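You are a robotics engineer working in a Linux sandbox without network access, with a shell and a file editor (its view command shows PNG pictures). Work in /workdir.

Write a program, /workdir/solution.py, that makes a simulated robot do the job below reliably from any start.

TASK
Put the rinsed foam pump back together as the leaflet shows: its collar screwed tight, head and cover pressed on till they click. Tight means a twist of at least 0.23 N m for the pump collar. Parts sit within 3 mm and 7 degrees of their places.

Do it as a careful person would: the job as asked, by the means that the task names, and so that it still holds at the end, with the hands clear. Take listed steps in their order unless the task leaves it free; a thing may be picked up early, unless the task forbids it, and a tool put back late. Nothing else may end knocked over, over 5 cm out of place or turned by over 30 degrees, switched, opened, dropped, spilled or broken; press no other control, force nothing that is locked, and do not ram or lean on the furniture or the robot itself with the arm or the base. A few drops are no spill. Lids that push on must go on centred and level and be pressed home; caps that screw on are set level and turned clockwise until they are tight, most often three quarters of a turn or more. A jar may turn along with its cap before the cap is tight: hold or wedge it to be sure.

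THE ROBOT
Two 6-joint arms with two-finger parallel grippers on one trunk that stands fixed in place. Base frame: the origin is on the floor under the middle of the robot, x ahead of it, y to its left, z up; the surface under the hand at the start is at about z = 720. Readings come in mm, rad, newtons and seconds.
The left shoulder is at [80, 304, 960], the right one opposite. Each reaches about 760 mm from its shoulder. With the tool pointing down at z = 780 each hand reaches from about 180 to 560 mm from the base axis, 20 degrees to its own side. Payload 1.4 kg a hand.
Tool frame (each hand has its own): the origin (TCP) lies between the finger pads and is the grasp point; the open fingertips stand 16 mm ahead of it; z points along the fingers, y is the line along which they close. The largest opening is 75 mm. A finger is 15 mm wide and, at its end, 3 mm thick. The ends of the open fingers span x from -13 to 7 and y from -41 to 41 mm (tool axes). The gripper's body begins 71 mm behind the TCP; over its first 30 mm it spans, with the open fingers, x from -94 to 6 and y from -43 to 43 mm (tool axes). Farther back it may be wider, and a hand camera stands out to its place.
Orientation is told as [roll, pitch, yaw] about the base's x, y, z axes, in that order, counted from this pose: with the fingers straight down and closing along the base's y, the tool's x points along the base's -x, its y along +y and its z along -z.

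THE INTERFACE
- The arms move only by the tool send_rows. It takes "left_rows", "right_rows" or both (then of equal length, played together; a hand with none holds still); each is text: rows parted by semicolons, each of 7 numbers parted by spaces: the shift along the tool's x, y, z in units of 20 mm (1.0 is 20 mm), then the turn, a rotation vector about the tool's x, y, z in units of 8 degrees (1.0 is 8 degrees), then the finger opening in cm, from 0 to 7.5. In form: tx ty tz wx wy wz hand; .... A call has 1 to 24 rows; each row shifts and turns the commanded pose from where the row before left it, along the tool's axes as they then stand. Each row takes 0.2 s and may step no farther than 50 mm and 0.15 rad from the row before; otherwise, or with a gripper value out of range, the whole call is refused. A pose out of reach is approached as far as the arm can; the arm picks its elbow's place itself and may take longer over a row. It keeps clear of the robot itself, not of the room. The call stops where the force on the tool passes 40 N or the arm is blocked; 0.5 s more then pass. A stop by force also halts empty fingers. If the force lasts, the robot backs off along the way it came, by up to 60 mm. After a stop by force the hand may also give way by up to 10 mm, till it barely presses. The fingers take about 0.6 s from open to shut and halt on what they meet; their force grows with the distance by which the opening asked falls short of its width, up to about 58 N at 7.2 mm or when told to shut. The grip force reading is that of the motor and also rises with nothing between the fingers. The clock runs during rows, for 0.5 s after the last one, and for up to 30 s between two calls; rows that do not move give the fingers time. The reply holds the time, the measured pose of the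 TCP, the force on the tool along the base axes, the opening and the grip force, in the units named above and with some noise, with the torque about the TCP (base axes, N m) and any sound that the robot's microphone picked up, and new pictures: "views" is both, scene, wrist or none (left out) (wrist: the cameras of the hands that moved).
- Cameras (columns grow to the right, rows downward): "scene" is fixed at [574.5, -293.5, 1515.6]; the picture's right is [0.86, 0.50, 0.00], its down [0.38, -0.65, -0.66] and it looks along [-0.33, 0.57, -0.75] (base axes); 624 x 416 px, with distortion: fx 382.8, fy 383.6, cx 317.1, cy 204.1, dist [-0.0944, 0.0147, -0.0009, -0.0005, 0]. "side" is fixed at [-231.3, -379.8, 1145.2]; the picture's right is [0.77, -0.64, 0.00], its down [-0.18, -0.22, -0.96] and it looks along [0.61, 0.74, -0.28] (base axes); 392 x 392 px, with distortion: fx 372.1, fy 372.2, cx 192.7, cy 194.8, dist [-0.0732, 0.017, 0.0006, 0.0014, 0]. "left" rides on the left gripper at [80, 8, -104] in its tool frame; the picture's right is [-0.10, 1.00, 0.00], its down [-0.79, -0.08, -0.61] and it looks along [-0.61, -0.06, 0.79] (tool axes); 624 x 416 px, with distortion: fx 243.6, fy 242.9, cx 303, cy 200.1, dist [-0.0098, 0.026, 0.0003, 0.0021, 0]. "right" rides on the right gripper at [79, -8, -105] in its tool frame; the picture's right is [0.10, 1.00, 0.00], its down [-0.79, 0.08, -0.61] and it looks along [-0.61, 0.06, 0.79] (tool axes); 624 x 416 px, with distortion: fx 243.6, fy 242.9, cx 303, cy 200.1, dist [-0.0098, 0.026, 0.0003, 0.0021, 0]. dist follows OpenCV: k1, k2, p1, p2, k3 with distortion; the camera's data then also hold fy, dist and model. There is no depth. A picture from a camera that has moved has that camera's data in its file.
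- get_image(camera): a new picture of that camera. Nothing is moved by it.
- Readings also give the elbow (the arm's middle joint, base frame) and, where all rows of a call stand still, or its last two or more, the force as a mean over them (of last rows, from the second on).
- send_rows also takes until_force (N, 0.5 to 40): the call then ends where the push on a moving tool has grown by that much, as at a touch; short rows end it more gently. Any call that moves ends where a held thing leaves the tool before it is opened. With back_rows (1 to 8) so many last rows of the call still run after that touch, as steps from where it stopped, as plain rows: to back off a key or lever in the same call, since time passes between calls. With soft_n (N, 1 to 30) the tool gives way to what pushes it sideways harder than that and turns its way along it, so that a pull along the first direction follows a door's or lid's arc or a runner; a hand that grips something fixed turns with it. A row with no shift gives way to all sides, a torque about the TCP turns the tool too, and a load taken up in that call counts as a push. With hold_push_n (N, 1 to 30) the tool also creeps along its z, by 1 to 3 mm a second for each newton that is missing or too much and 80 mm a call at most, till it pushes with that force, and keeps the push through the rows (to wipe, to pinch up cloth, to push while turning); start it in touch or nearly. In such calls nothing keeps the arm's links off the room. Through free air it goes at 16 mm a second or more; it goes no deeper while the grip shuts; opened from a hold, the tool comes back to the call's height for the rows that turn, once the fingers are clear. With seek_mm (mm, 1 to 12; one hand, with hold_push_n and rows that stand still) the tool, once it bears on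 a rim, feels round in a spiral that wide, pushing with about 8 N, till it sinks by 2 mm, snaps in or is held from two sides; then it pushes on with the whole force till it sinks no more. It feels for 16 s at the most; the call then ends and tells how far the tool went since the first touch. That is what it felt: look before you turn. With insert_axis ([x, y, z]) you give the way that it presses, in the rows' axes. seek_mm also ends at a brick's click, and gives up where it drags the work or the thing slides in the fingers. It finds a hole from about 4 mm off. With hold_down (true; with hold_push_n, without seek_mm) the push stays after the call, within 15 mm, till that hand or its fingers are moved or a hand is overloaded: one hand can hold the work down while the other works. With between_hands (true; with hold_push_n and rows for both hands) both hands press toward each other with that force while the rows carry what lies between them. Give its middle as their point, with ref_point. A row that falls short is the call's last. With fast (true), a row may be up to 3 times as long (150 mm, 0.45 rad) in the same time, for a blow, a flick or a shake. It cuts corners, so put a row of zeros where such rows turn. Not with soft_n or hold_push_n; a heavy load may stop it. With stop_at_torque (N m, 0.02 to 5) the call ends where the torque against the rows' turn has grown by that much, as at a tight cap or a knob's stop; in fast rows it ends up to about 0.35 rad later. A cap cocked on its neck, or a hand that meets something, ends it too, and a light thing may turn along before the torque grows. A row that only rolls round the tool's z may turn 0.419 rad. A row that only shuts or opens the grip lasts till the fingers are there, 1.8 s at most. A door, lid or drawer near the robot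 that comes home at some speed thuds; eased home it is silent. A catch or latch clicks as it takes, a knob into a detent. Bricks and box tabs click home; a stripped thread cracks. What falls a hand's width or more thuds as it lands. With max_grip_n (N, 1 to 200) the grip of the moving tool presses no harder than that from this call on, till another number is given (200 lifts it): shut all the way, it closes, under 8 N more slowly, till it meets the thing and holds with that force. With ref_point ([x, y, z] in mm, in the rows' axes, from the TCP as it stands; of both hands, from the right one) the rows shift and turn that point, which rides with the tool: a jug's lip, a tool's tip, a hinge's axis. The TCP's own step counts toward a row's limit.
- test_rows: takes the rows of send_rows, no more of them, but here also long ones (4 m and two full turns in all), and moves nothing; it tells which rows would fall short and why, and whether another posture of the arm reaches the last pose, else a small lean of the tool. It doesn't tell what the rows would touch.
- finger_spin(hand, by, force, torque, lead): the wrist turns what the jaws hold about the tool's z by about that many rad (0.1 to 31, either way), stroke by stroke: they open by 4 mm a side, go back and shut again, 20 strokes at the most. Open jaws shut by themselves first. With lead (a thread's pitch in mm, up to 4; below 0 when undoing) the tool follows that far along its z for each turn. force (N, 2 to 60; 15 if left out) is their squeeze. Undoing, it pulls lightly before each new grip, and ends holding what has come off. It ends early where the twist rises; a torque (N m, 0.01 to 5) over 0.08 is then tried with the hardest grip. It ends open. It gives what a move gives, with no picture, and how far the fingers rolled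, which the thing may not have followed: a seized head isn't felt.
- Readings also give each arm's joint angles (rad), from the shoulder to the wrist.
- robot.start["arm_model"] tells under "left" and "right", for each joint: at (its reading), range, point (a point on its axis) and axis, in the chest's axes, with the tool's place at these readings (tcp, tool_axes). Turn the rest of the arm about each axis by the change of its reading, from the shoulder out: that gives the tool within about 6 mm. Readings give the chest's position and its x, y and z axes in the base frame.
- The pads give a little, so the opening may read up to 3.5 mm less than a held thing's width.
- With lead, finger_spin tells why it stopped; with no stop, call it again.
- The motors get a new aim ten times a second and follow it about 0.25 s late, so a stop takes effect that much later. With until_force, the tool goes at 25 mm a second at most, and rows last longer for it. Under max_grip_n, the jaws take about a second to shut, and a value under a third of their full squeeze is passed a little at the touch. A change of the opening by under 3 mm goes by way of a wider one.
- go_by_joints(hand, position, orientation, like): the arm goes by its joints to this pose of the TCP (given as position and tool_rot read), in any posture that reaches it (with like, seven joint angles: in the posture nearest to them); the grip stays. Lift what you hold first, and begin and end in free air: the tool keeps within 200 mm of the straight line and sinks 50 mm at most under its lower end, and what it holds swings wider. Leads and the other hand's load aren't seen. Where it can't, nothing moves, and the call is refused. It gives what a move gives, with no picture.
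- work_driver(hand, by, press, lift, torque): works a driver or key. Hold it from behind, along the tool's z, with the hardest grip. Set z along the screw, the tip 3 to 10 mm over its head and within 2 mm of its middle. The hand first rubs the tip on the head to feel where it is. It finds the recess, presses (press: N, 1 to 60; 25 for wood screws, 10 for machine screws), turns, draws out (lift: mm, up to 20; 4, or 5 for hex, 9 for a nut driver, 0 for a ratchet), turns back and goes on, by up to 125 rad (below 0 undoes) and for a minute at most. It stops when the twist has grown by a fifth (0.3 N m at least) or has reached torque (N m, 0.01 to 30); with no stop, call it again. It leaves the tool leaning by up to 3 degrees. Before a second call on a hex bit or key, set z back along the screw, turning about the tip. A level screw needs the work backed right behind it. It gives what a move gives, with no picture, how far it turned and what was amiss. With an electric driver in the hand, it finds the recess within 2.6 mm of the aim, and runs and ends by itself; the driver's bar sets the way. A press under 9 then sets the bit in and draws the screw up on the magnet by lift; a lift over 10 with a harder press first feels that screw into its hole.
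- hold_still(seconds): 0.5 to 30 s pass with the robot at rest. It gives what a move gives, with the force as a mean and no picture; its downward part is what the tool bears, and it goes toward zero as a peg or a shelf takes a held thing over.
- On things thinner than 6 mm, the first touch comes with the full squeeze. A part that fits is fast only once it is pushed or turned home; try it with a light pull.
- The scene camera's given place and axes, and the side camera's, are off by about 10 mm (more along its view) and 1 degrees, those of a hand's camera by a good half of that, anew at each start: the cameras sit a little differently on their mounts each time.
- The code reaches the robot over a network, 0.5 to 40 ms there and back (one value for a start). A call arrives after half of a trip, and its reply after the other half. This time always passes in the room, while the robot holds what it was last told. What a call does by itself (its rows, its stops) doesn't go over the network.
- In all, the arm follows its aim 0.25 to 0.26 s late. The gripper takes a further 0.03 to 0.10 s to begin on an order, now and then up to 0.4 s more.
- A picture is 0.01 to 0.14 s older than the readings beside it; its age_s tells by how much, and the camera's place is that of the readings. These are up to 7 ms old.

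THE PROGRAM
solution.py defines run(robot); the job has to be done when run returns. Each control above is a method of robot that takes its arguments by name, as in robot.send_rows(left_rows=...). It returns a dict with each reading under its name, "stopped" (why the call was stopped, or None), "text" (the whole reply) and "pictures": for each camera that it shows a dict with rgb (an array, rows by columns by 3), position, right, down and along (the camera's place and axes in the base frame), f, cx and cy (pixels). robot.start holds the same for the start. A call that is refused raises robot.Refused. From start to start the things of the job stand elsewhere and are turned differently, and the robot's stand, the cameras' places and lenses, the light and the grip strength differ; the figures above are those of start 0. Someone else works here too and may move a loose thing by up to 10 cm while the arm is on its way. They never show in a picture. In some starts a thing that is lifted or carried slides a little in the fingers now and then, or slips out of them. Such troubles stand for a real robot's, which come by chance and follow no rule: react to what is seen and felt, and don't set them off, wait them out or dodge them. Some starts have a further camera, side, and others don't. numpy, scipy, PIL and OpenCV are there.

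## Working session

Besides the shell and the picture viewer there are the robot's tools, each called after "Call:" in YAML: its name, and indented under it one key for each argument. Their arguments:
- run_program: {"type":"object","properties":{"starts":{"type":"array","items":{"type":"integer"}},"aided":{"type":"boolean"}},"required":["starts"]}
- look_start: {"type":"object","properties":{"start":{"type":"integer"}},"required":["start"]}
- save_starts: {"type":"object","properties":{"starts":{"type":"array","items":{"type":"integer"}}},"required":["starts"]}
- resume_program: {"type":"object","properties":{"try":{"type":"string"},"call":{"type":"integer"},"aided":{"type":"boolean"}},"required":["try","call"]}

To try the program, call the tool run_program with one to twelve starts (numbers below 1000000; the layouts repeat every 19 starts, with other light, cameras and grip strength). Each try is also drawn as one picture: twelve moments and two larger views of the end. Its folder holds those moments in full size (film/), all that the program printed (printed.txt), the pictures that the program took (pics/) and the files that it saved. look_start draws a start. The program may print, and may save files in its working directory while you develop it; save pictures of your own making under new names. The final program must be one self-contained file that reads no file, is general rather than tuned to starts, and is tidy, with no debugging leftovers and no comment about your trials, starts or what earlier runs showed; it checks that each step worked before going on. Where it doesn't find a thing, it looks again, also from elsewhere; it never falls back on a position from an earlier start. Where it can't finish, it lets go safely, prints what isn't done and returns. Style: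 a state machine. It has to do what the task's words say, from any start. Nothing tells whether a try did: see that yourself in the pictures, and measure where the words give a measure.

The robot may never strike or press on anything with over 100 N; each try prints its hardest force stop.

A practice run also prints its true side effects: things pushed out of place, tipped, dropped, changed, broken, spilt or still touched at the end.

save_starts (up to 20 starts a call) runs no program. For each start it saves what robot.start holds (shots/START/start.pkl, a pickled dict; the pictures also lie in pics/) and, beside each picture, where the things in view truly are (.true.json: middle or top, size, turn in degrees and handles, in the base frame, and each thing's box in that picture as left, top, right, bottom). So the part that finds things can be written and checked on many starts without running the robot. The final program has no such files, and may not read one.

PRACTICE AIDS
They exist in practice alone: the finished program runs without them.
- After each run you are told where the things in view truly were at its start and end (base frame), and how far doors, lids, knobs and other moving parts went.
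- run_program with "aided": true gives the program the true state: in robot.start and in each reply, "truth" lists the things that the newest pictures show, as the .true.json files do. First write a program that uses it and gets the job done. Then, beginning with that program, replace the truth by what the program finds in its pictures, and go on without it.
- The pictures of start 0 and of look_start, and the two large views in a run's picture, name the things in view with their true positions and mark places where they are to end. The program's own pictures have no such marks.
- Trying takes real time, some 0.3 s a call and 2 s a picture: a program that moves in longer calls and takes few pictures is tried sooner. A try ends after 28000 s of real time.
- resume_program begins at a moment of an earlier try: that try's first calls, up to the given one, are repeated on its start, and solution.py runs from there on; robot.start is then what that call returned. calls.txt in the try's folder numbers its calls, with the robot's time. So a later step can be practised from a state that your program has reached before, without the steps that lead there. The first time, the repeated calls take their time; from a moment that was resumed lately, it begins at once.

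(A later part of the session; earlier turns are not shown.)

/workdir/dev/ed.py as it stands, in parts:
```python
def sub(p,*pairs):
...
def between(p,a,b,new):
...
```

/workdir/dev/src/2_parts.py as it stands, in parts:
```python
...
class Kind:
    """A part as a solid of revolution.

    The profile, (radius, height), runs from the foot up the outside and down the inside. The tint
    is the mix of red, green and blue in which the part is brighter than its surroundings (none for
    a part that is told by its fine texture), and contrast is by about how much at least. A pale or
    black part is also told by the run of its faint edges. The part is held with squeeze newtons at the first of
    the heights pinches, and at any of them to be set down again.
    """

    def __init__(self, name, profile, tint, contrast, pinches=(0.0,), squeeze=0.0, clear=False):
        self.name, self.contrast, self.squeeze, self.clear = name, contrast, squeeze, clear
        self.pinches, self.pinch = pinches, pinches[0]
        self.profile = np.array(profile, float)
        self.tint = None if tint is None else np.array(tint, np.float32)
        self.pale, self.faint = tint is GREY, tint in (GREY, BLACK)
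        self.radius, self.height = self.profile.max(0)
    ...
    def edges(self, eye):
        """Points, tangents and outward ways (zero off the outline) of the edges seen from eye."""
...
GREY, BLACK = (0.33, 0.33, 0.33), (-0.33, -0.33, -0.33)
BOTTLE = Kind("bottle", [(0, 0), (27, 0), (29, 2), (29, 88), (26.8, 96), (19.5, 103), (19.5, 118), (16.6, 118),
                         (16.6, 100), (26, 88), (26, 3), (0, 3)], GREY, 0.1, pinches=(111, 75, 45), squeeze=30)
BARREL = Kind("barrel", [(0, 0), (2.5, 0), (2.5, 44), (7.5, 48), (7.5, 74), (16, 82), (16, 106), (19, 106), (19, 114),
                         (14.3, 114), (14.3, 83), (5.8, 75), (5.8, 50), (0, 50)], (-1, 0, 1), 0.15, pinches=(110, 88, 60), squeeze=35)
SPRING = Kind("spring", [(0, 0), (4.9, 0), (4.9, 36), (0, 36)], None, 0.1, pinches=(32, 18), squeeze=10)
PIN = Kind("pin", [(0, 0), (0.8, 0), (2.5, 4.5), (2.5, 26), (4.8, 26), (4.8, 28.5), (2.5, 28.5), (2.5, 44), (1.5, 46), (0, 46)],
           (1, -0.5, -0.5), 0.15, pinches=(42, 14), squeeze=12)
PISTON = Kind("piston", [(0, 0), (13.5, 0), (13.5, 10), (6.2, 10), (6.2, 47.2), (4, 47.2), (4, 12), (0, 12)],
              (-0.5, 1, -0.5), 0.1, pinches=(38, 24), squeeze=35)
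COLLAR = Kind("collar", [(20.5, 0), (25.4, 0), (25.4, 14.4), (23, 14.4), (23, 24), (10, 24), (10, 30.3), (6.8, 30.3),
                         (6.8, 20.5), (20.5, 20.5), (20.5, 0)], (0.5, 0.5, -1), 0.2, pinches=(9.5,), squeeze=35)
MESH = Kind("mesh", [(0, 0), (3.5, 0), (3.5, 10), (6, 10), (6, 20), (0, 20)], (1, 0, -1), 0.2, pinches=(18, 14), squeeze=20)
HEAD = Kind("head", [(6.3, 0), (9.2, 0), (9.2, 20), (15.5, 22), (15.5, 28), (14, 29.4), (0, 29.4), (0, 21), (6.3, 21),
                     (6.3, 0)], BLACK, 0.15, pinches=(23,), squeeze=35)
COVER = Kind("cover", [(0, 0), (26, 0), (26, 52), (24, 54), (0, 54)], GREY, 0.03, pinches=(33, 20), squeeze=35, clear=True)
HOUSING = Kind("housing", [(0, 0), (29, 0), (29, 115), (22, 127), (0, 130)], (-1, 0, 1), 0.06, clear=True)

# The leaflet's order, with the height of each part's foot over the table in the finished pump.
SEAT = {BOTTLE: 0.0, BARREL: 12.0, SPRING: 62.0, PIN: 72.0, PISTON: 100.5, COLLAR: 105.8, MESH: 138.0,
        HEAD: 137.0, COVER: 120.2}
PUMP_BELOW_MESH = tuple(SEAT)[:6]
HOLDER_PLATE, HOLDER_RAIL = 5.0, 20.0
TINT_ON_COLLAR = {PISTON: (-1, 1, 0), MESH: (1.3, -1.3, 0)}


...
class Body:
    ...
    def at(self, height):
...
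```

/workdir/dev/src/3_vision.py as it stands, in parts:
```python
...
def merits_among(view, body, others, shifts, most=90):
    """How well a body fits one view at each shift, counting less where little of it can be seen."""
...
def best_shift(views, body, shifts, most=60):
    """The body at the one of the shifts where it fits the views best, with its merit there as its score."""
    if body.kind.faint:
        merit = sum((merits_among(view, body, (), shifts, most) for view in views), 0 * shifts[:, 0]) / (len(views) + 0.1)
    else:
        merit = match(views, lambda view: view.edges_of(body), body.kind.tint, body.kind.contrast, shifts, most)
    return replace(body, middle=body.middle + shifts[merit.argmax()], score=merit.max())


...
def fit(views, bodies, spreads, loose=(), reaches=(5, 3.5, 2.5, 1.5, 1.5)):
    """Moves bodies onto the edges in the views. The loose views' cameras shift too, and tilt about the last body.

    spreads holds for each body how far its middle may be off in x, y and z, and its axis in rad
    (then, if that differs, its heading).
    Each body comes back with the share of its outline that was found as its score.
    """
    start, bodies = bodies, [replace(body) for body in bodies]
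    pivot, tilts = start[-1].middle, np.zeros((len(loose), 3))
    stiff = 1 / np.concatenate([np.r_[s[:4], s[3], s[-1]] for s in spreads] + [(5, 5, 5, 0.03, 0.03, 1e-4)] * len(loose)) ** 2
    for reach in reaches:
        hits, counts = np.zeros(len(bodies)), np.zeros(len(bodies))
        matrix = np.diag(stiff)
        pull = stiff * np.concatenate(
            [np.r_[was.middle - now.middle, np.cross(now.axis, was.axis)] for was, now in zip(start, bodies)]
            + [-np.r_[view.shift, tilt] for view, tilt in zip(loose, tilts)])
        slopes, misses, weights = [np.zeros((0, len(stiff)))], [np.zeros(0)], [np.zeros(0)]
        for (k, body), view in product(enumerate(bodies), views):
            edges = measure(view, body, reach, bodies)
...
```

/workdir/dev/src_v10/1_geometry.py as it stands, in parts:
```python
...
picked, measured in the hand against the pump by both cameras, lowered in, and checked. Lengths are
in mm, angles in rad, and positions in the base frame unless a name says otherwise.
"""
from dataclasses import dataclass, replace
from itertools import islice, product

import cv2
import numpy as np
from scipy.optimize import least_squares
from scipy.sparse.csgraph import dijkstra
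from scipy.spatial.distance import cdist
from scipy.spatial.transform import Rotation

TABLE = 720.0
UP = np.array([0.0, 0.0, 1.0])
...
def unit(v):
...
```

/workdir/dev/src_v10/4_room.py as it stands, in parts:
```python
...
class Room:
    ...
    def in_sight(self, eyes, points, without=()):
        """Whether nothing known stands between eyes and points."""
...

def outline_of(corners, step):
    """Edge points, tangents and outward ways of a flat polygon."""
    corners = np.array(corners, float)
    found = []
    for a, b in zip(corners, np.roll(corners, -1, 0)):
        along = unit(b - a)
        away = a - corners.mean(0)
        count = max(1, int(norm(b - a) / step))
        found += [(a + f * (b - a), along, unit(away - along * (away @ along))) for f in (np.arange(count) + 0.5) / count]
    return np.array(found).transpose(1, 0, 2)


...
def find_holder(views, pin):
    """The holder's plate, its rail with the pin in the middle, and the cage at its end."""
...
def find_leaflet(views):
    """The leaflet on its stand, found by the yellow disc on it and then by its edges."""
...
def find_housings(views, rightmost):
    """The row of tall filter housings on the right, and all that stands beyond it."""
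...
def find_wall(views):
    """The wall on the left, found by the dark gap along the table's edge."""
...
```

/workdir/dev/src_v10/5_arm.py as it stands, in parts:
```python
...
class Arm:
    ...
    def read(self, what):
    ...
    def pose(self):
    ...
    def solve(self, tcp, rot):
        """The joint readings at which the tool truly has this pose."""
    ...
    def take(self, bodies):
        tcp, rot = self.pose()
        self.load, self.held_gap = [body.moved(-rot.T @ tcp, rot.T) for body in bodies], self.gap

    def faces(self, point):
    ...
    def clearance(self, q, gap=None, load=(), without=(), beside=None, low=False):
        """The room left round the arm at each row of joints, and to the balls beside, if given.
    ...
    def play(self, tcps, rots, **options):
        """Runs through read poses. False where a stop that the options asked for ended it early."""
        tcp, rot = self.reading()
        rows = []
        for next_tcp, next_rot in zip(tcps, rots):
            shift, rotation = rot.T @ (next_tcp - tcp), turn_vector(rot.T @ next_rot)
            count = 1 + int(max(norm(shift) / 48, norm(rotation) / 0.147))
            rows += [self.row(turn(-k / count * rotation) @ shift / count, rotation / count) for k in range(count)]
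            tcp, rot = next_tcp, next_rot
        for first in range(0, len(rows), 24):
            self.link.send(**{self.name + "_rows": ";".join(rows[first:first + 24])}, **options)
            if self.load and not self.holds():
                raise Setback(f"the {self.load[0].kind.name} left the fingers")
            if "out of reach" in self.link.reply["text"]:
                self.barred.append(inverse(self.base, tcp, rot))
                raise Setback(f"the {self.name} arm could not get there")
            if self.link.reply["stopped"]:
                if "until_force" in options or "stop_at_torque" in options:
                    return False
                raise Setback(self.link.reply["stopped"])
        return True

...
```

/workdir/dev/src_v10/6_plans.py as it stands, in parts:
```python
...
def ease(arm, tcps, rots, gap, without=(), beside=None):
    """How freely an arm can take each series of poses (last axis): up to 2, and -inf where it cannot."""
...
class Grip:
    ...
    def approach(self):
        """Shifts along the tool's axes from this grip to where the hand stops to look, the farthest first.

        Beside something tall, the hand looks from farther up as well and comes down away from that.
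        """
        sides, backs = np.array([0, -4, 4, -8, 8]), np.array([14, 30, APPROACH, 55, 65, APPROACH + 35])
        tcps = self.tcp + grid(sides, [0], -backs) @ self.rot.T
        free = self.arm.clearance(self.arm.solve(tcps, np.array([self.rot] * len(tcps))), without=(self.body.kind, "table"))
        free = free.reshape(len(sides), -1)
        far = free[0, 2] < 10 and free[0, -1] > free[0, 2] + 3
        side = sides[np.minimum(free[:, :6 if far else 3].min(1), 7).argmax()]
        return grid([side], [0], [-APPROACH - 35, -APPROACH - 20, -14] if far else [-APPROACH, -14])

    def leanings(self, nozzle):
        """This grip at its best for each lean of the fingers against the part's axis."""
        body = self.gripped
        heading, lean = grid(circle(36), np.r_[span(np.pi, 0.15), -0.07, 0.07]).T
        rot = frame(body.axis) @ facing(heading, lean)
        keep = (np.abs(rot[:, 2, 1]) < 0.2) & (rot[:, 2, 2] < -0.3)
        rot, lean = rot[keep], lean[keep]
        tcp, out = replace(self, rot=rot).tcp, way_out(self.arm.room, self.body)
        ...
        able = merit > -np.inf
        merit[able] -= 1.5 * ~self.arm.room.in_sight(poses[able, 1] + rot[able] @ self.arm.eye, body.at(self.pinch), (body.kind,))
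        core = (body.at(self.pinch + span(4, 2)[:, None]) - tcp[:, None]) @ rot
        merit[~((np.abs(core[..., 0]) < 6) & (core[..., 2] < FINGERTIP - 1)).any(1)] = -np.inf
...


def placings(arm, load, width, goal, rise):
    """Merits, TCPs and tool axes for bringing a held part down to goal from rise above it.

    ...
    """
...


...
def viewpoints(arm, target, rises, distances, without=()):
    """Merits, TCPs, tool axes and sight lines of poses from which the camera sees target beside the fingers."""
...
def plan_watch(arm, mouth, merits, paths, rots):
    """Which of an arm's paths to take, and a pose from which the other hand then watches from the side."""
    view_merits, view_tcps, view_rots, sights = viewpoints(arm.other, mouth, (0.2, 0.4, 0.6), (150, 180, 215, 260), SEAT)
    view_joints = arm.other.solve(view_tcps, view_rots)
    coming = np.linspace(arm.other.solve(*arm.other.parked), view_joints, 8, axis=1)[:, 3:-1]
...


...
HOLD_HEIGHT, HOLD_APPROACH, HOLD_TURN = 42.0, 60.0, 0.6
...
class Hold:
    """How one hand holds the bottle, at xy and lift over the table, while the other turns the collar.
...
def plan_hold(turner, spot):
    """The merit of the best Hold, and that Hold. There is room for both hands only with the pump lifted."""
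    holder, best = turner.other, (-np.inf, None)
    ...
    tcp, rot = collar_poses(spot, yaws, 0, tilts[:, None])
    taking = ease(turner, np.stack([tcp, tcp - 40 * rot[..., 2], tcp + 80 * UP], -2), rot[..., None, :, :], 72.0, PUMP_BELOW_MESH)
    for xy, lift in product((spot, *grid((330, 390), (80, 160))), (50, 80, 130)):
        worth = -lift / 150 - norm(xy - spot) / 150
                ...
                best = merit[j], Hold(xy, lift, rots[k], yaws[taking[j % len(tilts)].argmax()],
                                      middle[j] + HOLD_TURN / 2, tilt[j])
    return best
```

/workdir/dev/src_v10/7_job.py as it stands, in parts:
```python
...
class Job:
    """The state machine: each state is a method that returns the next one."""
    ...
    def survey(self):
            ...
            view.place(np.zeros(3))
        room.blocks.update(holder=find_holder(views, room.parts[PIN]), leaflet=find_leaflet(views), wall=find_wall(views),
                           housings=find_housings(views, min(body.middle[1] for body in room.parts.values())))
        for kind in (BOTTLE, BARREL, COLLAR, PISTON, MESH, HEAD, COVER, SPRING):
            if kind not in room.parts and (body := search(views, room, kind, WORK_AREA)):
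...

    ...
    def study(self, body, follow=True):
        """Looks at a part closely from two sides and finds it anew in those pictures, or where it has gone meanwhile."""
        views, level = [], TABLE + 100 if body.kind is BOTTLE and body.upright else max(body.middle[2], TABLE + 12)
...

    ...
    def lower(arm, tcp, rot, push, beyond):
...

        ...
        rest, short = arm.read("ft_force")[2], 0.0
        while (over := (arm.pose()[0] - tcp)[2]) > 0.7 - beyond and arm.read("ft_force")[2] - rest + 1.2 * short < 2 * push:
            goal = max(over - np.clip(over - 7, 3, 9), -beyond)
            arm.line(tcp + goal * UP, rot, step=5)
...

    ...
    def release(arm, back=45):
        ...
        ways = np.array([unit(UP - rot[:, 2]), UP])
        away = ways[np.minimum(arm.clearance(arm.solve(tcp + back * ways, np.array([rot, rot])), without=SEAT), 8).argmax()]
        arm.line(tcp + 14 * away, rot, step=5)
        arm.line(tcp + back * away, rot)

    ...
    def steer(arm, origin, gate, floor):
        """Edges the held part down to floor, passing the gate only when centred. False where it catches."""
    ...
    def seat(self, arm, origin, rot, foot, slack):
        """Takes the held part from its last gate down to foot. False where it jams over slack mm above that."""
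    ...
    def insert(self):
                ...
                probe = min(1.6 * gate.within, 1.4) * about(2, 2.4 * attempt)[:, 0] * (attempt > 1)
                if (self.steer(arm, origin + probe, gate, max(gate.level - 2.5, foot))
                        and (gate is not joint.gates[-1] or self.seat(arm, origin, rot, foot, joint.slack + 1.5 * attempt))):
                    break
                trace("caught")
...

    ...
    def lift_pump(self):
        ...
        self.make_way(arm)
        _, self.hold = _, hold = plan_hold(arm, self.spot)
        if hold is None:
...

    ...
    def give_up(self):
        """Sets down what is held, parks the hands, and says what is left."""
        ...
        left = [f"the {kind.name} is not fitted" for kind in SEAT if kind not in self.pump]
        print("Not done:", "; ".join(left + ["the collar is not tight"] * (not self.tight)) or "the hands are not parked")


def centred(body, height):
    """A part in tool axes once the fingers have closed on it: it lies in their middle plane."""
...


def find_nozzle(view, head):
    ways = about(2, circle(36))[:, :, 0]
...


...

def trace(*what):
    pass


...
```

```bash
cd /workdir/dev; cat > e1.py <<'E'
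from ed import *
between('2_parts.py','BOTTLE = Kind("bottle"','HOUSING = Kind(','''BOTTLE = Kind("bottle", [(0, 0), (27, 0), (29, 2), (29, 88), (26.8, 96), (19.5, 103), (19.5, 118), (16.6, 118),
                         (16.6, 100), (26, 88), (26, 3), (0, 3)],
              GREY, 0.1, pinches=(111, 75, 45), squeeze=30)
BARREL = Kind("barrel", [(0, 0), (2.5, 0), (2.5, 44), (7.5, 48), (7.5, 74), (16, 82), (16, 106), (19, 106), (19, 114),
                         (14.3, 114), (14.3, 83), (5.8, 75), (5.8, 50), (0, 50)],
              (-1, 0, 1), 0.15, pinches=(110, 88, 60), squeeze=35)
SPRING = Kind("spring", [(0, 0), (4.9, 0), (4.9, 36), (0, 36)],
              None, 0.1, pinches=(32, 18), squeeze=10)
PIN = Kind("pin", [(0, 0), (0.8, 0), (2.5, 4.5), (2.5, 26), (4.8, 26), (4.8, 28.5), (2.5, 28.5), (2.5, 44),
                   (1.5, 46), (0, 46)],
           (1, -0.5, -0.5), 0.15, pinches=(42, 14), squeeze=12)
PISTON = Kind("piston", [(0, 0), (13.5, 0), (13.5, 10), (6.2, 10), (6.2, 47.2), (4, 47.2), (4, 12), (0, 12)],
              (-0.5, 1, -0.5), 0.1, pinches=(38, 24), squeeze=35)
COLLAR = Kind("collar", [(20.5, 0), (25.4, 0), (25.4, 14.4), (23, 14.4), (23, 24), (10, 24), (10, 30.3), (6.8, 30.3),
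                         (6.8, 20.5), (20.5, 20.5), (20.5, 0)],
              (0.5, 0.5, -1), 0.2, pinches=(9.5,), squeeze=35)
MESH = Kind("mesh", [(0, 0), (3.5, 0), (3.5, 10), (6, 10), (6, 20), (0, 20)],
            (1, 0, -1), 0.2, pinches=(18, 14), squeeze=20)
HEAD = Kind("head", [(6.3, 0), (9.2, 0), (9.2, 20), (15.5, 22), (15.5, 28), (14, 29.4), (0, 29.4), (0, 21), (6.3, 21),
                     (6.3, 0)],
            BLACK, 0.15, pinches=(23,), squeeze=35)
COVER = Kind("cover", [(0, 0), (26, 0), (26, 52), (24, 54), (0, 54)],
             GREY, 0.03, pinches=(33, 20), squeeze=35, clear=True)
''')
sub('2_parts.py',('''    black part is also told by the run of its faint edges. The part is held with squeeze newtons at the first of
    the heights pinches, and at any of them to be set down again.
''','''    black part is also told by the run of its faint edges. The part is held with squeeze newtons at
    the first of the heights pinches, and at any of them to be set down again.
'''))
sub('3_vision.py',('''        merit = sum((merits_among(view, body, (), shifts, most) for view in views), 0 * shifts[:, 0]) / (len(views) + 0.1)
''','''        merits = [merits_among(view, body, (), shifts, most) for view in views]
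        merit = sum(merits, np.zeros(len(shifts))) / (len(views) + 0.1)
'''),('''    stiff = 1 / np.concatenate([np.r_[s[:4], s[3], s[-1]] for s in spreads] + [(5, 5, 5, 0.03, 0.03, 1e-4)] * len(loose)) ** 2
''','''    camera_spreads = [(5, 5, 5, 0.03, 0.03, 1e-4)] * len(loose)
    stiff = 1 / np.concatenate([np.r_[s[:4], s[3], s[-1]] for s in spreads] + camera_spreads) ** 2
'''))
sub('4_room.py',('''        found += [(a + f * (b - a), along, unit(away - along * (away @ along))) for f in (np.arange(count) + 0.5) / count]
''','''        outward = unit(away - along * (away @ along))
        found += [(a + f * (b - a), along, outward) for f in (np.arange(count) + 0.5) / count]
'''))
sub('5_arm.py',('''if "until_force" in options or "stop_at_torque" in options:''','''if "until_force" in options:'''),
('''        tcp, rot = self.pose()
        rotation = rot.T @ (angle * UP)
''','''        rotation = self.pose()[1].T @ (angle * UP)
'''))
sub('6_plans.py',('''        free = self.arm.clearance(self.arm.solve(tcps, np.array([self.rot] * len(tcps))), without=(self.body.kind, "table"))
        free = free.reshape(len(sides), -1)
''','''        joints = self.arm.solve(tcps, np.array([self.rot] * len(tcps)))
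        free = self.arm.clearance(joints, without=(self.body.kind, "table")).reshape(len(sides), -1)
'''),('''        merit[able] -= 1.5 * ~self.arm.room.in_sight(poses[able, 1] + rot[able] @ self.arm.eye, body.at(self.pinch), (body.kind,))
''','''        eyes = poses[able, 1] + rot[able] @ self.arm.eye
        merit[able] -= 1.5 * ~self.arm.room.in_sight(eyes, body.at(self.pinch), (body.kind,))
'''),('''    view_merits, view_tcps, view_rots, sights = viewpoints(arm.other, mouth, (0.2, 0.4, 0.6), (150, 180, 215, 260), SEAT)
''','''    rises, distances = (0.2, 0.4, 0.6), (150, 180, 215, 260)
    view_merits, view_tcps, view_rots, sights = viewpoints(arm.other, mouth, rises, distances, SEAT)
'''),('''    taking = ease(turner, np.stack([tcp, tcp - 40 * rot[..., 2], tcp + 80 * UP], -2), rot[..., None, :, :], 72.0, PUMP_BELOW_MESH)
''','''    poses = np.stack([tcp, tcp - 40 * rot[..., 2], tcp + 80 * UP], -2)
    taking = ease(turner, poses, rot[..., None, :, :], 72.0, PUMP_BELOW_MESH)
'''),('''    """The merit of the best Hold, and that Hold. There is room for both hands only with the pump lifted."""''','''    """The best Hold, or None. There is room for both hands only with the pump lifted."""'''),
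('''middle[j] + HOLD_TURN / 2, tilt[j])
    return best
''','''middle[j] + HOLD_TURN / 2, tilt[j])
    return best[1]
'''))
sub('7_job.py',('''        _, self.hold = _, hold = plan_hold(arm, self.spot)''','''        hold = self.hold = plan_hold(arm, self.spot)'''),
('''        room.blocks.update(holder=find_holder(views, room.parts[PIN]), leaflet=find_leaflet(views), wall=find_wall(views),
                           housings=find_housings(views, min(body.middle[1] for body in room.parts.values())))
''','''        rightmost = min(body.middle[1] for body in room.parts.values())
        room.blocks.update(holder=find_holder(views, room.parts[PIN]), leaflet=find_leaflet(views),
                           wall=find_wall(views), housings=find_housings(views, rightmost))
'''),('''"""Looks at a part closely from two sides and finds it anew in those pictures, or where it has gone meanwhile."""''','''"""Looks at a part closely from two sides and finds it anew, there or where it has gone meanwhile."""'''),
('''        while (over := (arm.pose()[0] - tcp)[2]) > 0.7 - beyond and arm.read("ft_force")[2] - rest + 1.2 * short < 2 * push:
''','''        while ((over := (arm.pose()[0] - tcp)[2]) > 0.7 - beyond
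               and arm.read("ft_force")[2] - rest + 1.2 * short < 2 * push):
'''),('''        away = ways[np.minimum(arm.clearance(arm.solve(tcp + back * ways, np.array([rot, rot])), without=SEAT), 8).argmax()]
''','''        free = arm.clearance(arm.solve(tcp + back * ways, np.array([rot, rot])), without=SEAT)
        away = ways[np.minimum(free, 8).argmax()]
'''),('''                if (self.steer(arm, origin + probe, gate, max(gate.level - 2.5, foot))
                        and (gate is not joint.gates[-1] or self.seat(arm, origin, rot, foot, joint.slack + 1.5 * attempt))):
''','''                slack = joint.slack + 1.5 * attempt
                if (self.steer(arm, origin + probe, gate, max(gate.level - 2.5, foot))
                        and (gate is not joint.gates[-1] or self.seat(arm, origin, rot, foot, slack))):
'''),('''        print("Not done:", "; ".join(left + ["the collar is not tight"] * (not self.tight)) or "the hands are not parked")
''','''        left += ["the collar is not tight"] * (not self.tight)
        print("Not done:", "; ".join(left) or "the hands are not parked")
'''))
# helper functions to their sections
s=open('src/7_job.py').read()
i=s.index('def centred(body, height)'); j=s.index('def find_nozzle'); k=s.index('def trace(*what)')
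centred,finds=s[i:j],s[j:k]
open('src/7_job.py','w').write(s[:i]+s[k:])
sub('4_room.py',('def outline_of(corners, step):',finds+'def outline_of(corners, step):'))
sub('6_plans.py',('def placings(arm, load, width, goal, rise):',centred+'def placings(arm, load, width, goal, rise):'))
sub('1_geometry.py',('''in mm, angles in rad, and positions in the base frame unless a name says otherwise.
''','''in mm, angles in rad, and positions in the base frame unless a name says otherwise.

The state machine is the class Job. After survey, the state choose leads into one of these runs:

    a part        fetch -> insert -> check (-> press -> check)
    a new grip    fetch or set_aside -> put_down
    the collar    screw -> check_collar -> lift_pump -> hold_bottle -> tighten -> free_bottle
                  -> set_aside -> put_down, then check_collar again (-> unscrew)
    a lost pump   find_pump
    the end       finish

A Setback in any state leads to recover and, after too many, to give_up.
'''))
E
python3 e1.py; sh build.sh; python3 final.py; python3 lint.py; cat t_dry2.py | head -50
```

```text
2516 lines
"""Dry runs with the whole scene offset, parts jittered and one part moved."""
from t_dry import *
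def changer(seed,note):
    def change(job):
        rng=np.random.default_rng(seed); room=job.room; off=np.r_[rng.uniform(-10,16),rng.uniform(-8,8),0]
        for name,bl in room.blocks.items():
            if name!='robot': room.blocks[name]=[(m+off,a,h) for m,a,h in bl]
        for k,b in room.parts.items():
            j=np.r_[rng.normal(0,1.5,2),0]*(k not in (PIN,SPRING))
            room.parts[k]=replace(b,middle=b.middle+off+j,axis=about(2,rng.normal(0,0.03))@b.axis)
        if rng.random()<0.7:
            kind=[BOTTLE,BARREL,BARREL,SPRING,PISTON,COLLAR,MESH,HEAD,COVER][rng.integers(9)]; b=room.parts[kind]
            for _ in range(200):
                n=replace(b,middle=b.middle+rng.uniform(55,100)*about(2,rng.uniform(0,7))[:,0])
                if room.distance(n.balls()[:,:3],(kind,'table')).min()>10 and 200<n.middle[0]<560 and b.at(0)[2]<TABLE+15+5*(kind is BARREL):
                    room.parts[kind]=n; note.append('%s->%s'%(kind.name,n.middle[:2].round())); break
    return change
if __name__=='__main__':
    for seed in range(int(sys.argv[1]),int(sys.argv[2]),int(sys.argv[3])):
        note=[]; r=dry(seed%19,changer(seed,note)); print(seed,note,r,flush=True)
```

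```bash
cd /workdir/dev; export OMP_NUM_THREADS=1 OPENBLAS_NUM_THREADS=1; (timeout 280 python3 t_dry2.py 300 304 2 > /tmp/d1.txt 2>&1 &  timeout 280 python3 t_dry2.py 301 304 2 > /tmp/d2.txt 2>&1; wait); cut -c1-200 /tmp/d1.txt /tmp/d2.txt; cd ..; python3 -c "import solution; print('ok')"; tail -5 solution.py; df -h /workdir | tail -1
```

```text
300 [] 15 bot:l p111 o22 a0 l0.0 m1.5 SHIFT | at[340. 220.] | mes:l p18 o22 a0 l0.1 m0.7 | at[330. 150.] | OK calls 355 t12
302 [] 17 bot:l p111 o22 a0 l0.0 m2.0 SHIFT | at[260. 180.] | at[330. 190.] | OK calls 351 t12
301 [] 16 bar:l p88 o22 a0 l1.6 m1.6 SHIFT | at[381. 236.] | at[330. 120.] | hea:l p23 o22 a0 l0.5 m1.1 | cov:l p33 o22 a0 l0.5 m1.0 | N OK calls 365 t15
303 ['cover->[396.  62.]'] 18 at[312. 221.] | col:l p9 o22 a0 l0.5 m1.0 | at[300. 160.] | hea:l p23 o22 a0 l0.3 m1.2 | N OK calls 336 t11
ok
        print("Not done:", "; ".join(left) or "the hands are not parked")


def run(robot):
    Job(robot).run()
/dev/vda        252G  5.9G   76G   8% /
```

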